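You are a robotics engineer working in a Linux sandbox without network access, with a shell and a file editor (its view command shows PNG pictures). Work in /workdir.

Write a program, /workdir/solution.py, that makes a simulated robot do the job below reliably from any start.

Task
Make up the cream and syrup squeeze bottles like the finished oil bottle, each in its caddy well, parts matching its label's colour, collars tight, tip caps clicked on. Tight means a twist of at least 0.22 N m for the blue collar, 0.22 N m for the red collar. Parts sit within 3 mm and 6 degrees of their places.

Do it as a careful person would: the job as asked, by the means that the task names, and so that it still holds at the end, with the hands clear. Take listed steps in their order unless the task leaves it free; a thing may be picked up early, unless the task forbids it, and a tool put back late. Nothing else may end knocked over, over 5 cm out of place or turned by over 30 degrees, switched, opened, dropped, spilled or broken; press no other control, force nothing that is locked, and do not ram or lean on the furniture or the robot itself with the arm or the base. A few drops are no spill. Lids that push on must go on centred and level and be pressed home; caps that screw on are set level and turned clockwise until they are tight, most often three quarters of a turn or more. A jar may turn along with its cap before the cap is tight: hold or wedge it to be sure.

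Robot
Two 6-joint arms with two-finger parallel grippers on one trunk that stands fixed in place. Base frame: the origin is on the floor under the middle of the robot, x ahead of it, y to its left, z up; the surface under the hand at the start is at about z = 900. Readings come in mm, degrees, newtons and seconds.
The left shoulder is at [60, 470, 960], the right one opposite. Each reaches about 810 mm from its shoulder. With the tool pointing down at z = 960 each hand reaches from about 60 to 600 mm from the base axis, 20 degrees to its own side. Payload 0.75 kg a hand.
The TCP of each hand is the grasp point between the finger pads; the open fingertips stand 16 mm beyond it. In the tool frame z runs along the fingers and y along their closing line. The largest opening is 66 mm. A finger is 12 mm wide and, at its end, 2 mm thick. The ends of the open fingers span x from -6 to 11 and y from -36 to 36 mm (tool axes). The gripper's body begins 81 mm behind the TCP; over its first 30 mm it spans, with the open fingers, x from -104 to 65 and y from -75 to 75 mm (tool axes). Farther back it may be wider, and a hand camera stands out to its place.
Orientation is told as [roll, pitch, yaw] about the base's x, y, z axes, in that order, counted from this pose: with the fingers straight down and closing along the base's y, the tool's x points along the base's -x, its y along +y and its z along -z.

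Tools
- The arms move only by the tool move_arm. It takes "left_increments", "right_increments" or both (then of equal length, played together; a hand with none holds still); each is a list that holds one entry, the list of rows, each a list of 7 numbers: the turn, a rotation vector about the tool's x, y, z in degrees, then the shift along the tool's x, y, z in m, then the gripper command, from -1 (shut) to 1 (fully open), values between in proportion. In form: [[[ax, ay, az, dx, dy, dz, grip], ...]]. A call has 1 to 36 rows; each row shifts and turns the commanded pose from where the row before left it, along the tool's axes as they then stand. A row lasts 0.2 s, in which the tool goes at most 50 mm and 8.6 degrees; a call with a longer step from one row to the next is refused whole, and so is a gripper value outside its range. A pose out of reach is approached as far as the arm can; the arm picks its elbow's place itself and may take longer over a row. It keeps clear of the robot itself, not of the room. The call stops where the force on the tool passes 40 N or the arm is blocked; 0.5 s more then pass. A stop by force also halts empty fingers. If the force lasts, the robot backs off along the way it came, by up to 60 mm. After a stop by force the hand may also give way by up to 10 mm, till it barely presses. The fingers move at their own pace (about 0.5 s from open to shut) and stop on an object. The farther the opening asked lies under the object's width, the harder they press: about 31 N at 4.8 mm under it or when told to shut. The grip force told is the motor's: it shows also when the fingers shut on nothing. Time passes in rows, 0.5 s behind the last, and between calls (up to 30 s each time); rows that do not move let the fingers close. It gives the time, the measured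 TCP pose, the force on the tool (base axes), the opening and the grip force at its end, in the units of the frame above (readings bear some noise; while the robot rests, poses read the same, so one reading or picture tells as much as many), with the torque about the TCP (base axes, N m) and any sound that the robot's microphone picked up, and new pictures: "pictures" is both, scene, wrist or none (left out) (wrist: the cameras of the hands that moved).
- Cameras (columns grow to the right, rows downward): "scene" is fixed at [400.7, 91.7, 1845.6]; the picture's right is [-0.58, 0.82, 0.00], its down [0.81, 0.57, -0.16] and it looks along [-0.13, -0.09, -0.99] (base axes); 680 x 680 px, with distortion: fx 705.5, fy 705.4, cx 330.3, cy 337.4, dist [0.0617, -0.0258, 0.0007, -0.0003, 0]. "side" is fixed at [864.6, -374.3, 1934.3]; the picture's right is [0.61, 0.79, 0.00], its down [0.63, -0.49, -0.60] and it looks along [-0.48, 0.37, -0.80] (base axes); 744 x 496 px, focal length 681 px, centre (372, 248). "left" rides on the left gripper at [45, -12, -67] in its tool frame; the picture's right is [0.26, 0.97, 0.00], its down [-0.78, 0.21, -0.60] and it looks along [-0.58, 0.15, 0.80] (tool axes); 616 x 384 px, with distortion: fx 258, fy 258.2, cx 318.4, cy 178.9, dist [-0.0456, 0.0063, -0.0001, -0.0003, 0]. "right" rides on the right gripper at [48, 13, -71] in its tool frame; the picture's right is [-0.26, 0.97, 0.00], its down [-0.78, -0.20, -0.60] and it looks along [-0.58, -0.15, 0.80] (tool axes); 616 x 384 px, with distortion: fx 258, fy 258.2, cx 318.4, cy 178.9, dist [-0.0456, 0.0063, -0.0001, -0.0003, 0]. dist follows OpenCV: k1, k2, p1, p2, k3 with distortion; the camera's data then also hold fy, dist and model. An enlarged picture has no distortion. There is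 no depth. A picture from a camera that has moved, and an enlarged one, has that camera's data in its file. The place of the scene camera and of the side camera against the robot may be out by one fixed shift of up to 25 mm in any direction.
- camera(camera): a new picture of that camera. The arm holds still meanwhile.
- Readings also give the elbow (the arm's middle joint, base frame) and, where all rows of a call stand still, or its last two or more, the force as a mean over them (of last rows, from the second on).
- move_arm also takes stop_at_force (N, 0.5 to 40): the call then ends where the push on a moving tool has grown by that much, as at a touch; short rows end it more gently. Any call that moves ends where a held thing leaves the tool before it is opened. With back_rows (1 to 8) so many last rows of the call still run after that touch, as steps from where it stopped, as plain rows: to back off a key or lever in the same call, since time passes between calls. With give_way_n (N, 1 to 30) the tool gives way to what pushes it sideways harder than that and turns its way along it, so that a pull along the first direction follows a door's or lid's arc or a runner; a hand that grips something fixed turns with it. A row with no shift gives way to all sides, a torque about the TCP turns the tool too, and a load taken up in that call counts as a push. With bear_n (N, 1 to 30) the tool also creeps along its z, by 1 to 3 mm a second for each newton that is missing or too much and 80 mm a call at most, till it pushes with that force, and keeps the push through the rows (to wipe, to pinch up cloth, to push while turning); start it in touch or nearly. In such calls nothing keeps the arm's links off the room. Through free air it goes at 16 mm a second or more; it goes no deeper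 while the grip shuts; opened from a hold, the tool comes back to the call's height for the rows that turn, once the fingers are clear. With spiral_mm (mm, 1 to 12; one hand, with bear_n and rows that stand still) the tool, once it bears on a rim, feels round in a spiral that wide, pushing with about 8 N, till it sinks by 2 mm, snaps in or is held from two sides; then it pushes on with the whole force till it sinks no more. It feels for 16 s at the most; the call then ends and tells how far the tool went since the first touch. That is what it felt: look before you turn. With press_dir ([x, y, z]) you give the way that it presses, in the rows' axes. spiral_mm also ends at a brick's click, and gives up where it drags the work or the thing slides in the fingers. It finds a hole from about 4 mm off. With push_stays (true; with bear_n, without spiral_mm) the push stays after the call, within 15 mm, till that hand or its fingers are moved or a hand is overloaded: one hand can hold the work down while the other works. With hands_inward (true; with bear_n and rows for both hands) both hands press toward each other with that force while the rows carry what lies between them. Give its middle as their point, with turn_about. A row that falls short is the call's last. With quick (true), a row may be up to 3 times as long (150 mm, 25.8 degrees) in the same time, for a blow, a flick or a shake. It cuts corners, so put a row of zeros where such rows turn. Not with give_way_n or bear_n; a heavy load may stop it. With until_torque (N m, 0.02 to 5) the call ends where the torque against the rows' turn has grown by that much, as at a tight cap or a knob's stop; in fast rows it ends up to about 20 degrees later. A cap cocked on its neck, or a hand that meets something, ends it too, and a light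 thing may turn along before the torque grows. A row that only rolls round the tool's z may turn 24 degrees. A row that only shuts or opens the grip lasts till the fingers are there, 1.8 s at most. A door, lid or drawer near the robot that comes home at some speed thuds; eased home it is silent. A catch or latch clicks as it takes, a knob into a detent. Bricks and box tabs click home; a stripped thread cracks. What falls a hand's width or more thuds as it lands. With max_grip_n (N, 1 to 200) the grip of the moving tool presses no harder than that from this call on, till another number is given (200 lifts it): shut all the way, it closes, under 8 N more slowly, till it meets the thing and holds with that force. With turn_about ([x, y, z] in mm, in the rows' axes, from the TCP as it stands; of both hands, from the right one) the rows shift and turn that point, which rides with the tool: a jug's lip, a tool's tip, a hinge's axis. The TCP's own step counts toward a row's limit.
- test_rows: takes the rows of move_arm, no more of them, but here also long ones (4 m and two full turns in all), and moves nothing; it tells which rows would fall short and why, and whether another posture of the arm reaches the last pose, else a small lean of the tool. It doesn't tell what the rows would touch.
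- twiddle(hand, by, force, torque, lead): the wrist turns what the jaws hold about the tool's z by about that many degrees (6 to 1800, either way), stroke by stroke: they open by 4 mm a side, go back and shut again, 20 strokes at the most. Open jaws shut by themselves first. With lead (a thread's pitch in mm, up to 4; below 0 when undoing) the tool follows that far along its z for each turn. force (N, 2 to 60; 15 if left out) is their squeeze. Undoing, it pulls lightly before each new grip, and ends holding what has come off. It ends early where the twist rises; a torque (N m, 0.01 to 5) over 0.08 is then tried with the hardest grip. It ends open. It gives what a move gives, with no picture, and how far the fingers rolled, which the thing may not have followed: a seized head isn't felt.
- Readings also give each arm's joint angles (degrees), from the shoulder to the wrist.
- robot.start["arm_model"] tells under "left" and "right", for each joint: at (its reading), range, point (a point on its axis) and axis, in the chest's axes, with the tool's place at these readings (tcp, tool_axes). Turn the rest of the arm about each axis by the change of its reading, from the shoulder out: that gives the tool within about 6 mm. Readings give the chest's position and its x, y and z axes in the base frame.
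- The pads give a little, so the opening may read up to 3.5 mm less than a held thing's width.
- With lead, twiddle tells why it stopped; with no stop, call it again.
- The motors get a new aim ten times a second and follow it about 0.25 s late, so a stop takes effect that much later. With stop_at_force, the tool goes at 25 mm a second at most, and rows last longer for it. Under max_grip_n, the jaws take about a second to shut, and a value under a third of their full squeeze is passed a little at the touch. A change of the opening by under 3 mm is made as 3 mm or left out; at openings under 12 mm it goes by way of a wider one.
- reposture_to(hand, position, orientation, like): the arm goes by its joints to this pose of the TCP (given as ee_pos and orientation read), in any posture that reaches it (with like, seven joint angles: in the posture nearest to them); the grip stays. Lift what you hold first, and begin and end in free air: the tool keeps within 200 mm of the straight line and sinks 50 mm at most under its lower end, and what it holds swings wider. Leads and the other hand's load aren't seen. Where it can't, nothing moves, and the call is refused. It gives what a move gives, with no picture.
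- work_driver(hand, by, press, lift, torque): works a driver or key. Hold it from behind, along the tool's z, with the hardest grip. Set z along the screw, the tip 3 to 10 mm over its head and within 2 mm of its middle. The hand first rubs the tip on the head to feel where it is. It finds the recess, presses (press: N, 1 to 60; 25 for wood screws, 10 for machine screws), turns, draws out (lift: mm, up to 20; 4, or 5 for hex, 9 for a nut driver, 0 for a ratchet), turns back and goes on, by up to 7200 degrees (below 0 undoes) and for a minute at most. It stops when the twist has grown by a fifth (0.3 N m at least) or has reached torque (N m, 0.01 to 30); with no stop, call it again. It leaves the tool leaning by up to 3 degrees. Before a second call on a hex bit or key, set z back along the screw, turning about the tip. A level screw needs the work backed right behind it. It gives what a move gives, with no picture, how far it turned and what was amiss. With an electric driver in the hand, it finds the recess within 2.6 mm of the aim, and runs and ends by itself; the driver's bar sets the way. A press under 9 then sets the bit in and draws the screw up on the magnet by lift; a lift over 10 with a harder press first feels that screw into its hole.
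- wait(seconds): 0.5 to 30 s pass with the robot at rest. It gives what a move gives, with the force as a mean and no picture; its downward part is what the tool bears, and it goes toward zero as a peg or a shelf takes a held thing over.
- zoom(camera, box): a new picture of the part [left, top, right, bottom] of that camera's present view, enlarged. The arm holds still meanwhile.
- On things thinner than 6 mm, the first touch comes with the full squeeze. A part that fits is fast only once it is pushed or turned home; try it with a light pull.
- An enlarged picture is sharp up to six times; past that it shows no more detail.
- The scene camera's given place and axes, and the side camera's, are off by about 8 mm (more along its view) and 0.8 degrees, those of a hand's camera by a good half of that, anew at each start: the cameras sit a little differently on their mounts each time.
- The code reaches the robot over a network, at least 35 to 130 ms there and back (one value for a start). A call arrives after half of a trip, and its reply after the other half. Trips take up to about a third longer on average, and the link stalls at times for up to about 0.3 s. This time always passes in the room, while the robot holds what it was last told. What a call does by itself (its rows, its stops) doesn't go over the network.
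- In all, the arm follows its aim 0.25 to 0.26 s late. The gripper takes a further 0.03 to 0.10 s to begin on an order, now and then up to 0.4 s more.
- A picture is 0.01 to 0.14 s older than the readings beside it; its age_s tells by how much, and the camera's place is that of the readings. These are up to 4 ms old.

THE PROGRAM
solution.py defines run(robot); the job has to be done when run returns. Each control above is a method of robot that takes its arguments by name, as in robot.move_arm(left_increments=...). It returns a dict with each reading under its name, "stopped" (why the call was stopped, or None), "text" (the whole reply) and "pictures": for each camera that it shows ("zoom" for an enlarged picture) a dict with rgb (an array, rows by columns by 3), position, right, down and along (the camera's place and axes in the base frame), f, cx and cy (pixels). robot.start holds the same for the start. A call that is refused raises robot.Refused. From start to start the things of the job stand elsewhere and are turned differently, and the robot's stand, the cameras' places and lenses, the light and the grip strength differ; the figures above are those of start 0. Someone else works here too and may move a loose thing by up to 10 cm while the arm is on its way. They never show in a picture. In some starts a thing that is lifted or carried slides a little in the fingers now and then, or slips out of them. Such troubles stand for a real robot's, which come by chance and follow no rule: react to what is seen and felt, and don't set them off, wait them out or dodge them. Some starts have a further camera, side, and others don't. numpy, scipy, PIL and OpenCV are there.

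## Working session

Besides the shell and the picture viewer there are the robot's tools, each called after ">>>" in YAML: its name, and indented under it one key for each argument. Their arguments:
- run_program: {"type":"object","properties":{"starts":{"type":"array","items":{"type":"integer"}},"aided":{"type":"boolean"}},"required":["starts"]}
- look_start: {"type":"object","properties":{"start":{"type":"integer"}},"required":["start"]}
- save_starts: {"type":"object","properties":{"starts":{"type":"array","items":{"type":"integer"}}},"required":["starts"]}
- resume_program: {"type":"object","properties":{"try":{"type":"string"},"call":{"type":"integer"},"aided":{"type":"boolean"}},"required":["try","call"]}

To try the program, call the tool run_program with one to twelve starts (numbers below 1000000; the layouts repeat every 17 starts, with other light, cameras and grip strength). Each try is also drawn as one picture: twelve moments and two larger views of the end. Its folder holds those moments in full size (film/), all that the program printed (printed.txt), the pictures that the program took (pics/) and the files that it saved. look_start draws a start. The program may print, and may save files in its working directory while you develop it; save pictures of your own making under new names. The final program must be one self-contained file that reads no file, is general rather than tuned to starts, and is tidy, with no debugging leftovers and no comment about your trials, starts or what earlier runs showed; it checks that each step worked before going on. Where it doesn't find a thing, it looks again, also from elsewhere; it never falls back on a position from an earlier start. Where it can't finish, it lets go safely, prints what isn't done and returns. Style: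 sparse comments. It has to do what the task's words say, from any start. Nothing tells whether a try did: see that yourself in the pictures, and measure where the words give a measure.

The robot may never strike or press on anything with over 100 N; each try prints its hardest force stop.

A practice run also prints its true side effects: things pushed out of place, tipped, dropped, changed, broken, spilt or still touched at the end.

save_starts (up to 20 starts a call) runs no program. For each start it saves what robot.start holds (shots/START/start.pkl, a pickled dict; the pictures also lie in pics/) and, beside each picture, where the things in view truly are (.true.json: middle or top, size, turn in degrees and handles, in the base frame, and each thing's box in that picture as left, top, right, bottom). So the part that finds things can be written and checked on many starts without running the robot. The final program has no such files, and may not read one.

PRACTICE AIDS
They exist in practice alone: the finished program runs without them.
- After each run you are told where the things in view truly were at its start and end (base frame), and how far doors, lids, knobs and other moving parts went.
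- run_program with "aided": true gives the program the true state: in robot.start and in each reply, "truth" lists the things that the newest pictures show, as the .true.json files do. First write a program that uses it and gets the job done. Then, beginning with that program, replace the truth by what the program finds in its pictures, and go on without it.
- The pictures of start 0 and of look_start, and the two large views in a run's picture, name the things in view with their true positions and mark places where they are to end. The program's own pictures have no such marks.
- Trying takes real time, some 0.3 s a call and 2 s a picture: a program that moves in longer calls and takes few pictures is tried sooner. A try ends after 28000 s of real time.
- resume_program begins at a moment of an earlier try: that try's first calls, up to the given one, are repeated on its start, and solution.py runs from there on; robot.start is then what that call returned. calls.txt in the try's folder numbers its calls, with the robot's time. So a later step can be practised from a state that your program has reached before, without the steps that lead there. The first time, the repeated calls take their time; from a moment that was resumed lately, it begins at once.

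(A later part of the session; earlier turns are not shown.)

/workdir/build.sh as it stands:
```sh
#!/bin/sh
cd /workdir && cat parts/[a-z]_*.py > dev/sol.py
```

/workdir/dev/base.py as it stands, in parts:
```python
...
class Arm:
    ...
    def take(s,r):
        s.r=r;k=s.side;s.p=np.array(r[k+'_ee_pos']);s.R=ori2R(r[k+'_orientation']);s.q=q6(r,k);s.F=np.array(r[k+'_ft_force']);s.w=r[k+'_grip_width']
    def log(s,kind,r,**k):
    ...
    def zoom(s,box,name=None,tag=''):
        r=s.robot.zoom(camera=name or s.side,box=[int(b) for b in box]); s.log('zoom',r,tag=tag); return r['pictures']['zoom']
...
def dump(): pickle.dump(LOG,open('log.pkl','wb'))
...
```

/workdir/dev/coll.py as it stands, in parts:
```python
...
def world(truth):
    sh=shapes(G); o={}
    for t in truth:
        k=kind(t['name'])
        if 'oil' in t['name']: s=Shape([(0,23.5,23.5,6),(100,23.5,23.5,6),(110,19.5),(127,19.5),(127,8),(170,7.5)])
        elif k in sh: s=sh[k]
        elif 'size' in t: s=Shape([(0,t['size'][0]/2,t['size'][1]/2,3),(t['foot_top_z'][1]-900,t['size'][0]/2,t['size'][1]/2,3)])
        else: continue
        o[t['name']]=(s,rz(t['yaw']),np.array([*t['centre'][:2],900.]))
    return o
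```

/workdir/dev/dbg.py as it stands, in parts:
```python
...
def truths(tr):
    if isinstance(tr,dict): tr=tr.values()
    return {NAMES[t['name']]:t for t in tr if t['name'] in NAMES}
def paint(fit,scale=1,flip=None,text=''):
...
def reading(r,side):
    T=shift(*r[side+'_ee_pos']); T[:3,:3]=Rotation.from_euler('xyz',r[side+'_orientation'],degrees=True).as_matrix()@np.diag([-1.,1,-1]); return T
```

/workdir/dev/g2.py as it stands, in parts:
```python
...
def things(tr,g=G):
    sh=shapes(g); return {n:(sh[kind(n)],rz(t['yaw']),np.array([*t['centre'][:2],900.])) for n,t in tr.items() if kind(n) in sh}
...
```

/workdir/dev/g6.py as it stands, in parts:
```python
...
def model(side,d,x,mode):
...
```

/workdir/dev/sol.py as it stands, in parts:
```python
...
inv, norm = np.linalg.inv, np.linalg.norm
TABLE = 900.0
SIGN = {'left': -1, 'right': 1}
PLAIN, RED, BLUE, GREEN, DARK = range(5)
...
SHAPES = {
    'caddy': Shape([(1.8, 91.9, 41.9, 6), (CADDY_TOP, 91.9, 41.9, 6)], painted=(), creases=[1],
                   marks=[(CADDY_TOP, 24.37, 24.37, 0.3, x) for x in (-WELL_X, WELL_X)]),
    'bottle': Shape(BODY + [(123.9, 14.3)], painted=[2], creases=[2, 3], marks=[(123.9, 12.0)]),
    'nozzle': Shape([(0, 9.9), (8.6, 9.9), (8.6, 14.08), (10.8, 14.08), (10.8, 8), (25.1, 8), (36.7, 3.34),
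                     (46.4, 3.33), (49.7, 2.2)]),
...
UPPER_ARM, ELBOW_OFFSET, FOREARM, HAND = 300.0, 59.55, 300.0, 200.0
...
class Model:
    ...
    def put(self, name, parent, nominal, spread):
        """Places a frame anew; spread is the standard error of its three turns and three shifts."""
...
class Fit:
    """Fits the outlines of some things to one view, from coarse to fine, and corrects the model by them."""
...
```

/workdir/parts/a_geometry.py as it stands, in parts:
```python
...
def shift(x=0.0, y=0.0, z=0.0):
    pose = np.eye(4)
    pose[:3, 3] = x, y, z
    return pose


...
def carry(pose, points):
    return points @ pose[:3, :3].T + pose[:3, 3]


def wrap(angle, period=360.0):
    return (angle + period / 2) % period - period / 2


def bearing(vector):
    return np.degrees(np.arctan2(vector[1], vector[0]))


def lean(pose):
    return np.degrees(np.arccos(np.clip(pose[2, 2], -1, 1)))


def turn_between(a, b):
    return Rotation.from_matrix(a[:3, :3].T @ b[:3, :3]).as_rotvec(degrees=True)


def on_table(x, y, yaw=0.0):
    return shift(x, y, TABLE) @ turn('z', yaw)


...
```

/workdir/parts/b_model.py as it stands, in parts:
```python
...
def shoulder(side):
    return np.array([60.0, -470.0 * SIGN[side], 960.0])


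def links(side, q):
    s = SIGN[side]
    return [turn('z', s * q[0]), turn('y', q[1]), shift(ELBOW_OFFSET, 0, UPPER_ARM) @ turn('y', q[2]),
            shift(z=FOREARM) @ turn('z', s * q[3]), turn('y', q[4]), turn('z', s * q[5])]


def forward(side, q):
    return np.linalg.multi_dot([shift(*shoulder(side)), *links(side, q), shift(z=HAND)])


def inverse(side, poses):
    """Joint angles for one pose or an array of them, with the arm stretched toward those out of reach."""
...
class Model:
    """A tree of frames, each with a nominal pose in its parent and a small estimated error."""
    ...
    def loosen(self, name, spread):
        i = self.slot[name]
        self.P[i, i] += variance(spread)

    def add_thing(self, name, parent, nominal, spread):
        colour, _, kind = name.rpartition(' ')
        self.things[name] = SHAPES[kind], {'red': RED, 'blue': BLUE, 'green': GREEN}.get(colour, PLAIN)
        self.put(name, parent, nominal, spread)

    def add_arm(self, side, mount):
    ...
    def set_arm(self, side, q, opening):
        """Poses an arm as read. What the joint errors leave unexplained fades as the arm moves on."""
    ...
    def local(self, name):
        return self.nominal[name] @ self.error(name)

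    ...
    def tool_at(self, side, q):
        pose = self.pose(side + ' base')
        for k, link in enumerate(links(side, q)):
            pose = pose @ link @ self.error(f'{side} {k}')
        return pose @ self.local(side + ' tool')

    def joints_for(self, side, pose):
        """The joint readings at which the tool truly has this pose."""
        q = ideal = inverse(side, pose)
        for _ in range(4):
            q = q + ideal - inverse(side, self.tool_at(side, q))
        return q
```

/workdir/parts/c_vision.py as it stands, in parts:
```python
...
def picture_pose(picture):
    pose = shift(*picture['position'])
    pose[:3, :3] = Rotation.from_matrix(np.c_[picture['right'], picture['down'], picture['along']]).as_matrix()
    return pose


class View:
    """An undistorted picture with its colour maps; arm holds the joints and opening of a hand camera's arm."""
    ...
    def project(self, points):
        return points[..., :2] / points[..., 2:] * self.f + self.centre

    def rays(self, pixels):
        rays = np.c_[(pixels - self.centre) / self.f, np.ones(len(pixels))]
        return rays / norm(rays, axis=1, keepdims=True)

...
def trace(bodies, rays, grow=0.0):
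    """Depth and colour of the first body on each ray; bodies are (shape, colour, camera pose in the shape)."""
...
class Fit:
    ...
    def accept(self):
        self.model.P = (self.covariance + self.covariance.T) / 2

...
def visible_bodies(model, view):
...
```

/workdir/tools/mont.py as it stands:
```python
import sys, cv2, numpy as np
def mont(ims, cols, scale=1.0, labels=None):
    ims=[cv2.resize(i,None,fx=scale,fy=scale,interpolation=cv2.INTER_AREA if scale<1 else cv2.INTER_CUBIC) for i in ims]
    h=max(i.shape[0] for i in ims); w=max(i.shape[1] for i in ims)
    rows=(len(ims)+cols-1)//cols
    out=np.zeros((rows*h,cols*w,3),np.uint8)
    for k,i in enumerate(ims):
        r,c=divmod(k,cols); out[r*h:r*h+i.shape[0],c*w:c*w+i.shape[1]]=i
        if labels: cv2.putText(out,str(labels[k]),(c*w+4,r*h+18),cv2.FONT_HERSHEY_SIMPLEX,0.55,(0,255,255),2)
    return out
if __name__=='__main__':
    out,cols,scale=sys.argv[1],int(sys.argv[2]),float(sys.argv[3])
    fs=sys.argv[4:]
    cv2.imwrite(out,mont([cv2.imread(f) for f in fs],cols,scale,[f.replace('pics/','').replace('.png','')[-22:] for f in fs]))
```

View /workdir/view/fit0.png

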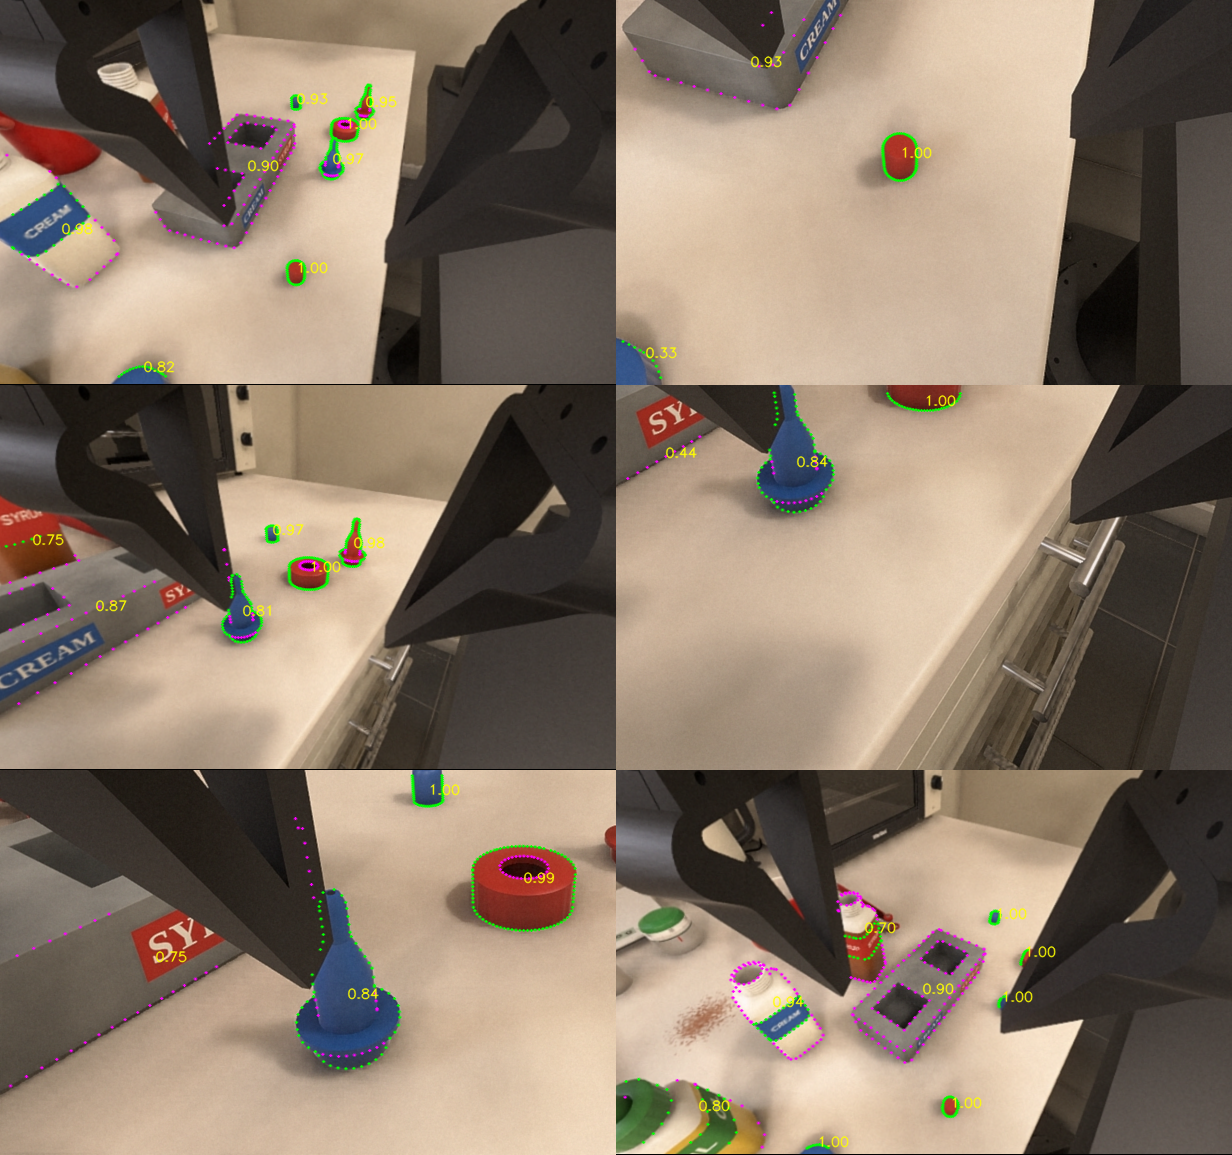

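```bash
cd /workdir/dev; cat > t2.py <<'E'
from dbg import *
ims=[]
for s in (0,3,12,16):
    run=f'/workdir/runs/005_start{s}'; L=pickle.load(open(run+'/log.pkl','rb'))
    st=pickle.load(open(f'/workdir/shots/{s}/start.pkl','rb')); m=Model(); mount={}
    for side in SIGN: mount[side]=inv(reading(st,side))@picture_pose(st['pictures'][side]); m.add_arm(side,mount[side])
    for l in L:
        if l['kind'] not in('cam','zoom'): continue
        name,p=list(l['pics'].items())[0]
        if l['kind']=='cam': cam=name
        w=l['state'][cam+'_grip_width']
        if w<30 and (s,l['kind'])!=(0,'cam'): continue
        arm=(inverse(cam,picture_pose(p)@inv(mount[cam])),w)
        t0=time.time(); v=View(cam,p,arm); f=Fit(m,v,[f'{cam} finger {k}' for k in(-1,1)]); q=f.run(); f.accept()
        print(s,cam,l['kind'],w,'%.2fs'%(time.time()-t0),np.array(list(q.values())),m.x[m.slot[cam]]*[57,57,57,1,1,1],np.sqrt(np.diag(m.P)[m.slot[cam]])*[57,57,57,1,1,1])
        if s==0 and cam=='left' and l['kind']=='cam':
            im=paint(f); yy,xx=np.mgrid[0:384:6,0:616:6]; u=np.c_[xx.ravel(),yy.ravel()].astype(float); d=trace(visible_bodies(m,v).values(),v.rays(u))[0]
            for a in u[d<1e9].astype(int): im[383-a[1],615-a[0]]=(0,200,255)
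            ims.append(im)
cv2.imwrite('/workdir/view/a.png',mont(ims[:6],2))
E
python3 t2.py
```

```text
0 left cam 66.0 0.66s [0.99 1.  ] [  0.05  -0.04   0.42   3.61  -3.05 -15.67] [0.18 0.26 0.08 0.53 0.31 0.4 ]
0 left zoom 66.0 0.21s [1. 1.] [  0.05  -0.14   0.43   3.82  -2.99 -15.8 ] [0.11 0.19 0.06 0.38 0.21 0.37]
0 left cam 50.0 0.22s [1.   0.98] [  0.08  -0.21   0.44   3.96  -2.94 -15.86] [0.1  0.15 0.05 0.32 0.18 0.32]
0 left zoom 50.0 0.20s [1. 1.] [  0.09  -0.26   0.45   4.05  -2.92 -15.82] [0.08 0.13 0.05 0.28 0.15 0.28]
0 left cam 33.0 0.22s [0.94 1.  ] [  0.09  -0.28   0.46   4.1   -2.92 -15.87] [0.08 0.11 0.05 0.24 0.14 0.22]
0 left zoom 33.0 0.19s [0.93 1.  ] [  0.1   -0.31   0.47   4.16  -2.9  -15.84] [0.07 0.1  0.04 0.21 0.13 0.18]
0 left cam 17.0 0.21s [1. 1.] [  0.1   -0.3    0.48   4.15  -2.91 -15.87] [0.06 0.09 0.04 0.19 0.12 0.15]
0 left cam 0.0 0.24s [0.08 0.04] [  0.1   -0.33   0.5    4.2   -2.93 -15.76] [0.06 0.09 0.04 0.19 0.12 0.15]
0 right cam 66.0 0.55s [0.43 1.  ] [-0.47 -0.19  0.65 -5.04  1.79  2.51] [0.18 0.29 0.09 0.5  0.29 0.4 ]
0 right zoom 66.0 0.22s [0.44 1.  ] [-0.54 -0.18  0.67 -5.04  1.71  2.52] [0.13 0.22 0.07 0.38 0.22 0.37]
0 right cam 50.0 0.23s [0.46 1.  ] [-0.54 -0.13  0.66 -5.13  1.71  2.48] [0.11 0.18 0.06 0.31 0.18 0.32]
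0 right zoom 50.0 0.20s [0.52 1.  ] [-0.53 -0.12  0.66 -5.15  1.73  2.51] [0.1  0.15 0.05 0.26 0.16 0.29]
0 right cam 33.0 0.22s [0.47 1.  ] [-0.52 -0.12  0.67 -5.15  1.74  2.45] [0.09 0.13 0.05 0.23 0.14 0.22]
0 right zoom 33.0 0.19s [0.49 1.  ] [-0.52 -0.1   0.68 -5.18  1.75  2.48] [0.08 0.11 0.05 0.21 0.13 0.19]
0 right cam 17.0 0.21s [0.37 1.  ] [-0.51 -0.11  0.68 -5.17  1.74  2.53] [0.07 0.1  0.04 0.19 0.12 0.15]
0 right cam 0.0 0.23s [0.1  0.05] [-0.5  -0.15  0.69 -5.11  1.75  2.55] [0.07 0.1  0.04 0.18 0.11 0.15]
3 left cam 66.1 0.55s [1. 1.] [ 0.28  0.14 -0.05 -0.78 -2.62 -6.88] [0.17 0.25 0.07 0.49 0.29 0.39]
3 left zoom 66.1 0.20s [1. 1.] [ 0.22  0.17 -0.05 -0.83 -2.66 -6.96] [0.11 0.18 0.06 0.35 0.2  0.36]
3 left cam 50.1 0.22s [1. 1.] [ 0.22  0.17 -0.05 -0.83 -2.68 -6.95] [0.1  0.15 0.06 0.3  0.17 0.3 ]
3 left zoom 50.1 0.21s [1. 1.] [ 0.23  0.15 -0.04 -0.79 -2.67 -6.9 ] [0.08 0.13 0.05 0.26 0.15 0.27]
3 left cam 33.0 0.24s [1. 1.] [ 0.22  0.16 -0.04 -0.82 -2.65 -7.09] [0.08 0.11 0.05 0.23 0.13 0.21]
3 left zoom 33.0 0.24s [1. 1.] [ 0.23  0.14 -0.03 -0.78 -2.62 -7.15] [0.07 0.09 0.04 0.2  0.12 0.17]
3 right cam 66.1 0.51s [0.86 1.  ] [ 0.08  0.16  0.04 -2.21  0.39 -0.92] [0.17 0.25 0.07 0.46 0.27 0.37]
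3 right zoom 66.1 0.26s [0.79 1.  ] [ 0.06  0.16  0.05 -2.21  0.39 -0.93] [0.11 0.17 0.05 0.33 0.19 0.33]
3 right cam 50.1 0.24s [0.87 1.  ] [ 0.09  0.19  0.05 -2.27  0.44 -0.98] [0.1  0.14 0.05 0.28 0.16 0.28]
3 right zoom 50.1 0.21s [0.83 1.  ] [ 0.11  0.21  0.05 -2.29  0.46 -0.92] [0.08 0.12 0.05 0.24 0.14 0.25]
3 right cam 33.0 0.24s [0.92 1.  ] [ 0.11  0.21  0.04 -2.29  0.5  -1.17] [0.07 0.11 0.05 0.21 0.13 0.19]
3 right zoom 33.0 0.27s [0.92 1.  ] [ 0.12  0.23  0.03 -2.33  0.52 -1.2 ] [0.07 0.09 0.04 0.19 0.11 0.16]
12 left cam 65.9 0.59s [1.   0.98] [-0.48  0.44  0.11  4.15 -1.64  5.2 ] [0.15 0.24 0.07 0.43 0.24 0.34]
12 left zoom 65.9 0.19s [1.   0.99] [-0.54  0.46  0.11  4.12 -1.7   5.21] [0.11 0.17 0.06 0.3  0.18 0.31]
12 left cam 50.0 0.22s [0.93 0.99] [-0.54  0.43  0.12  4.18 -1.72  5.27] [0.09 0.14 0.05 0.25 0.15 0.26]
12 left zoom 50.0 0.20s [0.94 0.99] [-0.52  0.42  0.13  4.19 -1.7   5.36] [0.08 0.12 0.05 0.22 0.13 0.23]
12 left cam 33.0 0.20s [0.92 0.98] [-0.51  0.41  0.14  4.22 -1.67  5.23] [0.07 0.1  0.05 0.19 0.11 0.18]
12 left zoom 33.0 0.19s [0.93 0.99] [-0.5   0.39  0.16  4.25 -1.66  5.24] [0.06 0.09 0.04 0.17 0.1  0.15]
12 right cam 65.9 0.51s [0.66 1.  ] [-0.22  0.02 -0.3  -0.71 -3.22  5.66] [0.16 0.27 0.08 0.45 0.24 0.37]
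12 right zoom 65.9 0.24s [0.51 1.  ] [-0.28  0.04 -0.28 -0.73 -3.27  5.6 ] [0.12 0.19 0.06 0.33 0.19 0.35]
12 right cam 50.0 0.23s [0.6 1. ] [-0.29  0.06 -0.28 -0.77 -3.29  5.66] [0.1  0.15 0.06 0.27 0.15 0.29]
12 right zoom 50.0 0.24s [0.6 1. ] [-0.29  0.07 -0.28 -0.78 -3.31  5.75] [0.09 0.13 0.05 0.24 0.14 0.26]
12 right cam 33.0 0.24s [0.82 1.  ] [-0.28  0.07 -0.27 -0.78 -3.29  5.66] [0.08 0.11 0.05 0.21 0.12 0.19]
12 right zoom 33.0 0.23s [0.81 1.  ] [-0.27  0.11 -0.27 -0.83 -3.28  5.69] [0.07 0.1  0.04 0.19 0.11 0.16]
16 left cam 66.0 0.61s [1.   0.97] [ 0.18 -0.05 -0.23 -1.17  3.87 -0.76] [0.17 0.22 0.07 0.42 0.28 0.37]
16 left zoom 66.0 0.23s [1.   0.95] [ 0.13 -0.1  -0.23 -1.06  3.8  -0.73] [0.11 0.15 0.06 0.29 0.2  0.34]
16 left cam 50.1 0.21s [1.   0.98] [ 0.15 -0.13 -0.23 -1.02  3.79 -0.57] [0.1  0.13 0.05 0.25 0.17 0.29]
16 left zoom 50.1 0.18s [1.   0.97] [ 0.16 -0.14 -0.22 -0.99  3.77 -0.43] [0.08 0.11 0.05 0.22 0.15 0.25]
16 left cam 33.0 0.21s [0.96 0.96] [ 0.16 -0.14 -0.21 -0.99  3.84 -0.7 ] [0.08 0.1  0.05 0.2  0.13 0.2 ]
16 left zoom 33.0 0.18s [0.95 0.97] [ 0.17 -0.15 -0.21 -0.98  3.87 -0.79] [0.07 0.09 0.04 0.18 0.12 0.16]
16 right cam 66.0 0.56s [0.52 1.  ] [ 0.11 -0.3   0.05 -0.75 -1.38 -0.25] [0.18 0.29 0.09 0.51 0.29 0.41]
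16 right zoom 66.0 0.20s [0.49 1.  ] [ 0.13 -0.35  0.04 -0.66 -1.33 -0.3 ] [0.14 0.21 0.06 0.37 0.22 0.38]
16 right cam 50.1 0.22s [0.35 1.  ] [ 0.15 -0.34  0.05 -0.67 -1.34 -0.1 ] [0.11 0.17 0.06 0.31 0.19 0.32]
16 right zoom 50.1 0.19s [0.32 1.  ] [ 0.17 -0.34  0.06 -0.66 -1.36  0.04] [0.1  0.15 0.06 0.27 0.16 0.29]
16 right cam 33.0 0.19s [0.49 1.  ] [ 0.17 -0.36  0.06 -0.63 -1.32 -0.17] [0.09 0.13 0.05 0.24 0.14 0.22]
16 right zoom 33.0 0.19s [0.52 1.  ] [ 0.18 -0.35  0.06 -0.64 -1.28 -0.23] [0.08 0.11 0.05 0.21 0.13 0.18]
```

View /workdir/view/a.png

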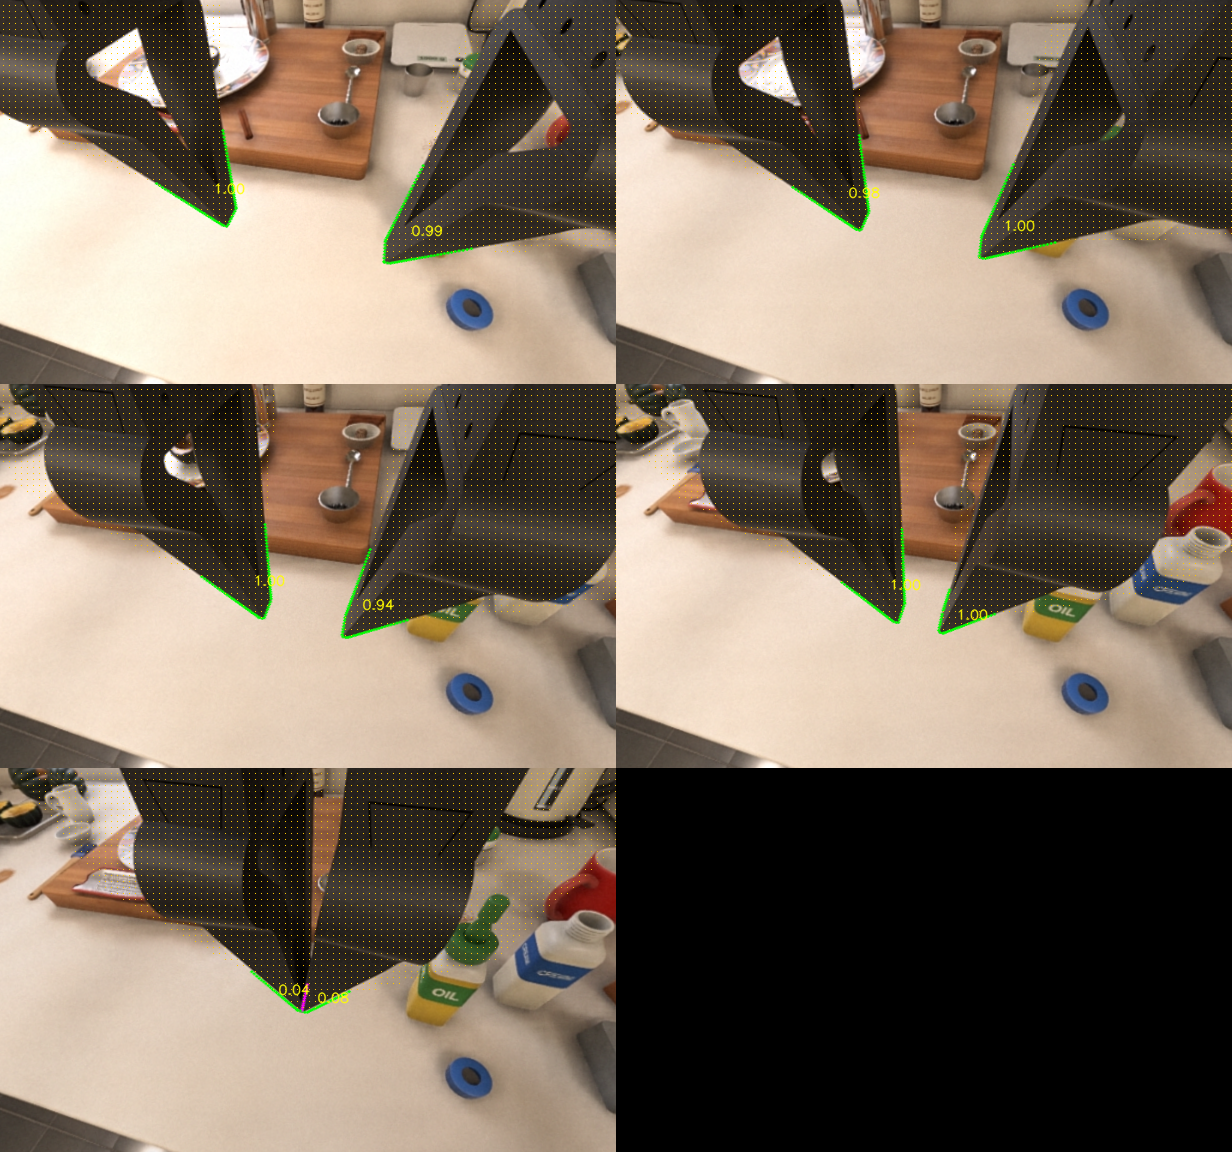

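```bash
cd /workdir/dev; cat > t3.py <<'E'
from dbg import *
rows=[]
for s in (0,3,12,16):
    L=pickle.load(open(f'/workdir/runs/004_start{s}/log.pkl','rb'))
    for side in SIGN:
        prev=None
        for l in L:
            if l['kind']!='move' or l['side']!=side: continue
            T=shift(*l['pc']); T[:3,:3]=l['Rc']; qc=inverse(side,T); q=inverse(side,reading(l['r'],side))
            if prev is not None:
                e=links(side,q); E=np.linalg.multi_dot(e[:3])[:3,3]; W=np.linalg.multi_dot(e[:4])[:3,3]; P=forward(side,q)[:3,3]-shoulder(side); u=np.array([np.cos(np.radians(SIGN[side]*q[0])),np.sin(np.radians(SIGN[side]*q[0])),0])
                rows.append((s,SIGN[side],*(qc-q),*(qc-prev),E@u,W@u,P@u))
            prev=qc
R=np.array(rows); np.save('lag.npy',R)
sys.path.insert(0,'/workdir/tools'); from plot import plot
ims=[]
for j in range(6):
    lag,d=R[:,2+j],R[:,8+j]; ok=(abs(R[:,2:8]).max(1)<2.6)
    x=(R[:,15]+R[:,16])/2-(R[:,14] if j==2 else 0)
    for nm,k in(('up',ok&(d>2)),('dn',ok&(d<-2))):
        A=np.c_[np.ones(k.sum()),x[k]/100]; c=np.linalg.lstsq(A,lag[k],rcond=None)[0]; print(j,nm,k.sum(),'mean %.2f'%lag[k].mean(),'fit',c,'res %.2f'%np.std(lag[k]-A@c),'mad %.2f'%np.median(abs(lag[k]-A@c)))
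E
python3 t3.py; cat /workdir/tools/plot.py
```

```text
0 up 86 mean 0.37 fit [ 1.32 -0.26] res 0.35 mad 0.27
0 dn 92 mean 0.46 fit [ 1.86 -0.47] res 0.42 mad 0.30
1 up 143 mean 0.88 fit [ 1.26 -0.1 ] res 0.27 mad 0.16
1 dn 152 mean -0.52 fit [ 0.69 -0.39] res 0.56 mad 0.35
2 up 247 mean 0.26 fit [0.03 0.07] res 0.40 mad 0.20
2 dn 239 mean -0.98 fit [-0.78 -0.06] res 0.42 mad 0.24
3 up 141 mean -0.25 fit [-1.22  0.3 ] res 0.40 mad 0.24
3 dn 141 mean -0.55 fit [-1.56  0.31] res 0.43 mad 0.27
4 up 235 mean 0.36 fit [0.09 0.08] res 0.34 mad 0.22
4 dn 237 mean -0.35 fit [-0.33 -0.01] res 0.36 mad 0.22
5 up 180 mean 0.44 fit [ 1.4  -0.28] res 0.45 mad 0.29
5 dn 195 mean 0.09 fit [ 1.24 -0.35] res 0.42 mad 0.25
import numpy as np, cv2
def plot(series,title='',W=400,H=300,line=True):
    im=np.full((H,W,3),255,np.uint8); X=np.concatenate([s[0] for s in series]); Y=np.concatenate([s[1] for s in series])
    x0,x1,y0,y1=X.min(),X.max()+1e-9,Y.min(),Y.max()+1e-9
    f=lambda x,y:(int(10+(x-x0)/(x1-x0)*(W-20)),int(H-20-(y-y0)/(y1-y0)*(H-45)))
    cv2.line(im,f(x0,0),f(x1,0),(200,200,200)); cv2.line(im,f(0,y0),f(0,y1),(200,200,200))
    for (x,y),c in zip(series,[(200,0,0),(0,0,220),(0,150,0),(0,140,220),(160,0,160),(120,120,0),(0,0,0),(120,120,120)]):
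        P=[f(a,b) for a,b in zip(x,y)]
        for i,p in enumerate(P):
            cv2.circle(im,p,2,c,-1)
            if line and i: cv2.line(im,P[i-1],p,c)
    cv2.putText(im,f'{title} x[{x0:.2f},{x1:.2f}] y[{y0:.2f},{y1:.2f}]',(4,14),0,0.42,(0,0,0),1); return im
```

```bash
cd /workdir/parts; cat > d_motion.py <<'E'


# ---------------------------------------------------------------- free space

# A place is (x, y, z, heading, tilt): the fingers close level and lean from straight down toward the heading.

def hand_pose(places):
    places = np.asarray(places, float)
    pose = np.zeros(places.shape[:-1] + (4, 4))
    angles = np.stack([places[..., 3], 180 - places[..., 4]], -1)
    pose[..., :3, :3] = Rotation.from_euler('ZY', angles, degrees=True).as_matrix()
    pose[..., :3, 3], pose[..., 3, 3] = places[..., :3], 1
    return pose


def raised(place, up=0.0, back=0.0):
    """The place moved upward, and backward along the fingers."""
    return np.r_[place[:3] + [0, 0, up] - back * hand_pose(place)[:3, 2], place[3:]]


def between(places, step=20.0, angle=5.0):
    path = [np.array(places[:1])]
    for a, b in zip(places, places[1:]):
        count = int(np.ceil(max(norm(b[:3] - a[:3]) / step, norm(b[3:] - a[3:]) / angle, 1)))
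        path.append(np.linspace(a, b, count + 1)[1:])
    return np.concatenate(path)


def hand_balls(side, opening):
    """The hand as balls (x, y, z, radius) in the tool frame."""
    balls = [(x, s * (opening / 2 + y), z, 0)
             for z, xs, ys in ((16, (-3, 9), (0, 3)), (4, (-7, 12), (1, 8)), (-8, (-11, 14), (2, 14)),
                               (-20, (-15, 0, 16), (3, 20)), (-35, (-21, 0, 22), (4, 33)),
                               (-50, (-27, 0, 28), (4, 37)), (-66, (-27, 0, 28), (4, 37)))
             for x in xs for y in ys for s in (-1, 1)]
    balls += [(x, y, -93, 15) for x in (-14, 14) for y in np.linspace(-62, 62, 7)]
    balls += [(54, 14 * SIGN[side], -80, 18), (42, 7 * SIGN[side], -97, 15), (-48, 0, -117, 24), (-80, 0, -117, 32)]
    return np.array(balls + [(0, 0, z, 36) for z in (-130, -165, -200)], float)


# Upright prisms (half length, half width, corner radius, height) that enclose each kind of thing.
PRISMS = {'caddy': [(92, 42, 6, 36)], 'bottle': [(23.6, 23.6, 9.5, 106), (15, 15, 15, 124)],
          'nozzle': [(14, 14, 14, 11), (8, 8, 8, 32), (4, 4, 4, 50)], 'collar': [(19.3, 19.3, 19.3, 16)],
          'cap': [(7.4, 7.4, 7.4, 18)], 'oil': [(23.6, 23.6, 9.5, 106), (19.3, 19.3, 19.3, 130), (8, 8, 8, 170)]}


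def prisms(kind, pose):
    """Rows of x, y, yaw, half length, half width, corner radius and top."""
    if lean(pose) > 20:
        shape = SHAPES[kind]
        x, y, z = carry(pose, shape.middle)
        return [(x, y, 0, shape.radius, shape.radius, shape.radius, z + shape.radius)]
    return [(*pose[:2, 3], bearing(pose[:3, 0]), a, b, r, pose[2, 3] + top) for a, b, r, top in PRISMS[kind]]


def distances(points, obstacles):
    """Distance from each point to the nearest prism."""
    x, y, yaw, a, b, r, top = np.reshape(obstacles, (-1, 7)).T
    c, s = np.cos(np.radians(yaw)), np.sin(np.radians(yaw))
    dx, dy = points[..., :1] - x, points[..., 1:2] - y
    u, v = abs(c * dx + s * dy) - a + r, abs(c * dy - s * dx) - b + r
    beside = np.hypot(np.maximum(u, 0), np.maximum(v, 0)) + np.minimum(np.maximum(u, v), 0) - r
    above = points[..., 2:3] - top
    gap = np.hypot(np.maximum(beside, 0), np.maximum(above, 0)) + np.minimum(np.maximum(beside, above), 0)
    return gap.min(-1, initial=99.0)


def ease(side, places):
    """How many degrees the arm keeps, at each place, from its limits and from its straight elbow and wrist."""
    q = inverse(side, hand_pose(places))
    return np.minimum(q - [-120, -75, 30, -125, 14, -165], [120, 67, 160, 125, 122, 165] - q).min(-1)


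def clearance(side, places, balls, obstacles):
    """How many mm the balls and the forearm keep from the obstacles at each place."""
    poses = hand_pose(places)
    points = np.einsum('nij,kj->nki', poses[:, :3, :3], balls[:, :3]) + poses[:, None, :3, 3]
    q = np.radians(inverse(side, poses))
    slope, swing = q[:, 1] + q[:, 2], SIGN[side] * q[:, 0]
    forearm = np.c_[np.sin(slope) * np.cos(swing), np.sin(slope) * np.sin(swing), np.cos(slope)]
    wrist = poses[:, :3, 3] - HAND * poses[:, :3, 2]
    arm = wrist[:, None] - forearm[:, None] * np.arange(40, 201, 40)[:, None]
    return np.minimum((distances(points, obstacles) - balls[:, 3]).min(1), distances(arm, obstacles).min(1) - 32)


def route(side, start, goal, balls, obstacles):
    """The shortest roomy path of places from start to goal, or None."""
    def cost(corners):
        path = between(corners, 15)
        if ease(side, path).min() < min(0, ends_ease):
            return np.inf
        poses = hand_pose(path)
        floor = (poses[:, 2, :3] @ balls[:, :3].T - balls[:, 3]).min(1) + path[:, 2] - TABLE
        room = np.minimum(clearance(side, path, balls, obstacles), floor)
        away = np.minimum(norm(path[:, :3] - start[:3], axis=1), norm(path[:, :3] - goal[:3], axis=1))
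        if (room < np.minimum(min(room[0], room[-1], 5) - 2 + away / 6, 10)).any():
            return np.inf
        return len(path) + (np.maximum(28 - room, 0) ** 2).sum() / 60

    ends_ease, random = ease(side, np.array([start, goal])).min() - 0.5, np.random.default_rng(0)
    choices = [[start, goal]]
    for height in np.arange(min(start[2], goal[2]) + 20, 1220, 25):
        choices.append([start, raised(start, max(height - start[2], 0)), raised(goal, max(height - goal[2], 0)), goal])
    costs = [cost(corners) for corners in choices]
    for attempt in range(600):
        if attempt >= 40 and min(costs) < np.inf:
            break
        lifts = [raised(end, random.uniform(0, max(1170 - end[2], 20))) for end in (start, goal)]
        middle = lifts[0] + (lifts[1] - lifts[0]) * random.uniform(0.2, 0.8)
        middle[:2] += (shoulder(side)[:2] - middle[:2]) * random.uniform(-0.1, 0.4) + random.normal(0, 30, 2)
        middle[2:4] += random.uniform(0, 100), random.normal(0, 10)
        choices.append([start, lifts[0], middle, lifts[1], goal])
        costs.append(cost(choices[-1]))
    return choices[np.argmin(costs)] if min(costs) < np.inf else None


# ---------------------------------------------------------------- arm

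class Arm:
    """Steers one arm to true poses, allowing for its calibration and for the friction in its joints."""

    def __init__(self, robot, model, side):
        self.robot, self.model, self.side = robot, model, side
        self.read(robot.start)
        self.command, self.grip = self.reading, 1.0
        self.place = np.r_[self.reading[:3, 3], robot.start[side + '_orientation'][2], 0]
        self.mount = inv(self.reading) @ picture_pose(robot.start['pictures'][side])
        # How far each joint's command must lead it while its angle falls (row 0) and grows (row 1).
        self.lead = np.array([[-0.17, -0.8, -0.9, -0.25, -0.3, -0.25], [0.17, 0.85, 0.1, 0.25, 0.3, 0.25]])
        self.way = np.ones(6, int)
        model.add_arm(side, self.mount)
        model.set_arm(side, self.q, self.opening)

    def read(self, reply):
        self.reply, self.opening = reply, reply[self.side + '_grip_width']
        self.reading = shift(*reply[self.side + '_ee_pos'])
        self.reading[:3, :3] = Rotation.from_euler(
            'xyz', reply[self.side + '_orientation'], degrees=True).as_matrix() @ np.diag([-1.0, 1, -1])
        self.q = inverse(self.side, self.reading)

    def pose(self):
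        return self.model.tool_at(self.side, self.q)

    def send(self, poses, **options):
        rows = []
        for pose in poses:
            turning, moving = turn_between(self.command, pose), pose[:3, 3] - self.command[:3, 3]
            count = int(max(norm(turning) / 8, norm(moving) / 45)) + 1
            for _ in range(count):
                rows.append([*turning / count, *self.command[:3, :3].T @ moving / count / 1000, self.grip])
                self.command = shift(*moving / count) @ self.command
                self.command[:3, :3] = self.command[:3, :3] @ Rotation.from_rotvec(
                    turning / count, degrees=True).as_matrix()
        for k in range(0, len(rows), 36):
            increments = {self.side + '_increments': [np.array(rows[k:k + 36]).tolist()]}
            self.read(self.robot.move_arm(**increments, **options))
            if self.reply['stopped']:
                break
        self.model.set_arm(self.side, self.q, self.opening)

    def follow(self, places, learn=True, **options):
        """Goes through the places, one row each."""
        start, last, poses, joints = self.q, self.q, [], np.arange(6)
        for place in places:
            q = self.model.joints_for(self.side, hand_pose(place))
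            moves = abs(q - last) > 0.04
            self.way, last = np.where(moves, q > last, self.way), np.where(moves, q, last)
            poses.append(forward(self.side, q + self.lead[self.way, joints]))
        self.place = np.array(places[-1], float)
        self.send(poses, **options)
        if learn:
            lead = inverse(self.side, self.command) - self.q
            change = lead - self.lead[self.way, joints]
            self.lead[self.way, joints] = lead
            self.lead[1 - self.way, joints] += change * [0.5, 0, 0.7, 0.5, 0.7, 0.5]

    def miss(self, place):
        pose = self.pose()
        return place[:3] - pose[:3, 3], norm(turn_between(pose, hand_pose(place)))

    def move(self, place, step=12.0, **options):
        self.follow(between([self.place, place], step)[1:], **options)

    def settle(self, place, tolerance=0.7, tries=5):
        for _ in range(tries):
            self.move(place)
            offset, angle = self.miss(place)
            if norm(offset) < tolerance and angle < tolerance:
                break

    def set_grip(self, opening, force=200):
        self.grip = float(np.clip(opening / 33 - 1, -1, 1))
        self.send([self.command], max_grip_n=force)

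    def view(self, box=None):
        if box is None:
            picture = self.robot.camera(camera=self.side)['pictures'][self.side]
        else:
            picture = self.robot.zoom(camera=self.side, box=box)['pictures']['zoom']
        return View(self.side, picture, (inverse(self.side, picture_pose(picture) @ inv(self.mount)), self.opening))
E
/workdir/build.sh; cd /workdir/dev; cat > lab.py <<'E'
from dbg import *
import traceback,copy
class Rec:
    """records calls; keeps the newest truth"""
    def __init__(s,robot): s.r=robot; s.start=robot.start; s.Refused=robot.Refused; s.n=0; s.truth={}; s.log=[]; s.note(robot.start)
    def note(s,r):
        if r.get('truth'): s.truth.update(truths(r['truth'])); s.fresh=truths(r['truth'])
    def __getattr__(s,k):
        f=getattr(s.r,k)
        def g(**kw):
            r=f(**kw); s.n+=1; s.note(r); s.log.append((k,kw,{a:b for a,b in r.items() if a!='pictures'})); s.last=r
            t=r.get('text','')
            if r.get('stopped') or 'reach' in t or 'sound' in t.lower() or 'heard' in t.lower(): print('  [%d %s] stopped=%s'%(s.n,k,r.get('stopped')),'|',' '.join(l for l in t.split('\n') if not l.startswith(('left_','right_','chest','time_s')))[:400])
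            return r
        return g
GRASP={'collar':(5,21),'cap':(5,22),'nozzle':(5,31.5),'bottle':(5,88)}
WIDTH={'collar':38.5,'cap':14.8,'nozzle':16,'bottle':47}
class Lab:
    def __init__(s,robot):
        s.robot=robot; s.m=m=Model(); s.arms={k:Arm(robot,m,k) for k in SIGN}; s.k=0; os.makedirs('dbg',exist_ok=True); s.held={}
        for c in('scene','side'): m.put(c,None,picture_pose(robot.start['pictures'][c]),(.8,.8,.8,14,14,14))
        for n,t in robot.truth.items(): m.add_thing(n,None,on_table(*t['centre'][:2],t['yaw']),(0,0,1*(n.split()[-1] in('caddy','bottle','oil')),.5,.5,0))
    def names(s): return [n for n,(sh,c) in s.m.things.items() if c!=DARK]
    def obstacles(s,skip=()): return [p for n in s.names() if n not in skip and n not in s.held.values() for p in prisms(n.split()[-1],s.m.pose(n))]
    def balls(s,a,opening=None):
        b=hand_balls(a.side,a.opening if opening is None else opening); n=s.held.get(a.side)
        if n: P=carry(s.m.local(n),s.m.things[n][0].rings[:,::4].reshape(-1,3)); b=np.r_[b,np.c_[P,np.zeros(len(P))]]
        return b
    def travel(s,a,goal,step=25):
        r=route(a.side,a.place,np.array(goal,float),s.balls(a),s.obstacles())
        if r is None: raise RuntimeError('no route')
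        a.follow(between(r,step)[1:])
    def fit(s,v,names,tag=''):
        f=Fit(s.m,v,names); q=f.run(); f.accept(); s.k+=1
        cv2.imwrite('dbg/%03d.png'%s.k,paint(f,text='%d %s'%(s.k,tag))); return q
    def box(s,a,v,pts,least=110):
        u=v.project(carry(inv(s.m.pose(v.camera)),pts)); lo,hi=u.min(0),u.max(0); h=np.clip(max(hi[1]-lo[1],(hi[0]-lo[0])/1.6)*1.25+20,least,384); sz=np.array([h*616/384,h])
        c=np.clip((lo+hi)/2,sz/2,v.size-sz/2); return [int(x) for x in (*(c-sz/2),*(c+sz/2))]
    def pts(s,n): return carry(s.m.pose(n),s.m.things[n][0].rings.reshape(-1,3))
    def look(s,a,zooms=(),tag='',fingers=False):
        v=a.view(); nm=s.names(); fg=[f'{a.side} finger {k}' for k in(-1,1)]
        if fingers: print('   fingers',s.fit(v,fg,tag))
        q=s.fit(v,nm,tag); o='  look %d %s: '%(s.k,tag)+' '.join('%s:%.2f'%(n.split()[0][0]+n.split()[-1][:3],k) for n,k in q.items())
        for z in zooms:
            q=s.fit(a.view(s.box(a,v,s.pts(z) if isinstance(z,str) else z)),nm,tag); o+=' | '+' '.join('%s:%.2f'%(n.split()[0][0]+n.split()[-1][:3],k) for n,k in q.items())
        print(o,'wob',s.m.x[s.m.slot[a.side+' tool']]*[57,57,57,1,1,1])
    def park(s,a): s.travel(a,(230,-450*SIGN[a.side],1160,0,10))
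    def survey(s,a):
        g=-SIGN[a.side]
        for i,p in enumerate([(270,250*g,1150,-25*g,25),(300,100*g,1130,10*g,35),(400,300*g,1160,-75*g,20)]):
            a.set_grip((66,45,66)[i]); s.travel(a,p); s.look(a,tag='survey',fingers=True)
    def grasp_place(s,kind,pos,heading,tilt):
        ahead,up=GRASP[kind]; h=np.radians(heading); return np.array([pos[0]-ahead*np.cos(h),pos[1]-ahead*np.sin(h),pos[2]+up,heading,tilt])
    def options(s,a,name,pos,tilt,heads=None,up=40):
        kind=name.split()[-1]; rad=bearing(pos-shoulder(a.side)); out=[]
        for h in (rad+np.arange(-70,71,10) if heads is None else rad+wrap(np.array(heads)-rad)):
            p=s.grasp_place(kind,pos,h,tilt); P=np.array([p,raised(p,0,22),raised(p,0,45),raised(p,up)])
            e=ease(a.side,P).min(); c=clearance(a.side,P,hand_balls(a.side,min(66,WIDTH[kind]+22)),s.obstacles([name])).min()
            out.append((min(c,15)+min(e,12)-abs(h-rad)/15-100*(e<0)-100*(c<3),h,c,e))
        return max(out)
    def err(s,a,tag=''):
        o,g=a.miss(a.place); print('   %s miss'%tag,o,'%.2f'%g,'w %.1f'%a.opening,'F',np.array(a.reply[a.side+'_ft_force']),'lead',a.lead[a.way,range(6)],a.way)
    def say(s,n):
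        T=s.m.pose(n); t=s.robot.truth.get(n); print('   ',n,'est',T[:3,3],'yaw %.1f lean %.1f'%(bearing(T[:3,0]),lean(T)),'| true',t['centre'],t['foot_top_z'],t['yaw'],t['tilt'])
    def pick(s,a,name,heading,tilt,force=200):
        m=s.m; kind=name.split()[-1]; a.set_grip(min(66,WIDTH[kind]+22))
        def target():
            T=m.pose(name); h=heading+(wrap(bearing(T[:3,0])-heading,90) if kind=='bottle' else 0); return s.grasp_place(kind,T[:3,3],h,tilt)
        s.travel(a,raised(target(),0,45)); m.loosen(name,(0,0,0,1,1,0)); s.look(a,[name],'pre '+name); s.say(name)
        for b in(22,8,3): a.move(raised(target(),0,b)); s.err(a,'b%d'%b)
        a.settle(target(),1.0,3); s.err(a,'at')
        a.set_grip(0,force); s.err(a,'shut')
        L=inv(a.pose())@m.pose(name); L[1,3]-=carry(L,[0,0,GRASP[kind][1]-10])[1]; m.add_thing(name,a.side+' tool',L,(2,2,1*(kind=='bottle'),1.5,1.5,1.5)); s.held[a.side]=name
        a.move(raised(a.place,40)); s.look(a,[name],'held '+name); print('    in hand',m.x[m.slot[name]]*[57,57,57,1,1,1]); s.say(name)
    def aim(s,a,seat,heading):
        """place at which the held thing has the seat's position and stands upright"""
        n=s.held[a.side]; L=s.m.local(n); up=L[:3,2]; tilt=np.degrees(np.arctan2(-up[0],-up[2])); p=np.array([0,0,0,heading,tilt])
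        if n.endswith('bottle'): p[3]+=wrap(bearing(seat[:3,0])-bearing((hand_pose(p)@L)[:3,0]),90)
        p[:3]=seat[:3,3]-(hand_pose(p)@L)[:3,3]; return p
    def save(s,fn):
        pickle.dump((s.m,s.held,s.k,s.robot.n,s.robot.truth,{k:{x:y for x,y in a.__dict__.items() if x not in('robot','model')} for k,a in s.arms.items()}),open(fn,'wb')); print('SAVED',fn,'call',s.robot.n)
    @classmethod
    def load(c,robot,fn):
        s=c.__new__(c); s.robot=robot; s.m,s.held,s.k,robot.n,tr,A=pickle.load(open(fn,'rb')); robot.truth={**tr,**robot.truth}; s.arms={}; os.makedirs('dbg',exist_ok=True)
        for k,d in A.items(): a=Arm.__new__(Arm); a.__dict__.update(d,robot=robot,model=s.m); s.arms[k]=a
        return s
def wrap_run(main):
    def run(robot):
        r=Rec(robot)
        try: main(r)
        except Exception: traceback.print_exc(file=sys.stdout)
        finally: pickle.dump(r.log,open('log.pkl','wb'))
    return run
E
cat > /workdir/solution.py <<'E'
import sys; sys.path.insert(0,'/workdir/dev')
from lab import *
def main(robot):
    L=Lab(robot); m=L.m; a=L.arms['left']
    for b in L.arms.values(): b.move(raised(b.place,30)); L.park(b)
    for c in('scene','side'): print(L.fit(View(c,robot.camera(camera=c)['pictures'][c]),L.names()))
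    L.survey(a); L.save('s1.pkl')
    n='blue bottle'; T=m.pose(n); C=m.pose('caddy'); seat=C@shift(-48,0,6)
    for t in (20,30,40): print(t,L.options(a,n,T[:3,3],t,bearing(T[:3,0])+np.arange(4)*90),L.options(a,n,seat[:3,3],t,bearing(C[:3,0])+np.arange(4)*90,60))
    t=35; h1=L.options(a,n,T[:3,3],t,bearing(T[:3,0])+np.arange(4)*90)[1]; h2=L.options(a,n,seat[:3,3],t,bearing(C[:3,0])+np.arange(4)*90,60)[1]
    L.pick(a,n,h1,t,15); L.save('s2.pkl')
    tgt=lambda z: L.aim(a,m.pose('caddy')@shift(-48,0,z),h2)
    L.travel(a,tgt(60),15); m.loosen(n,(1,1,.3,1,.3,1)); L.look(a,tag='hover'); L.say(n); L.say('caddy')
    for z in (50,44,40): a.move(tgt(z)); L.err(a,'z%d'%z)
    L.look(a,tag='near'); L.say(n); a.settle(tgt(38)); L.err(a); L.save('s3.pkl')
    for z in (33,27,20,14,9,6,3,0,-3): a.move(tgt(z),4,learn=False); L.err(a,'z%d'%z)
    L.look(a,tag='in'); L.say(n); L.say('caddy')
    a.set_grip(66); L.held.clear(); m.add_thing(n,'caddy',shift(-48,0,6),(1,1,1,1,1,3)); a.move(raised(a.place,10,70)); L.look(a,[n],'done'); L.say(n); print(m.local(n)[:3,3]); L.save('s4.pkl')
run=wrap_run(main)
E
```

```text
(no output)
```

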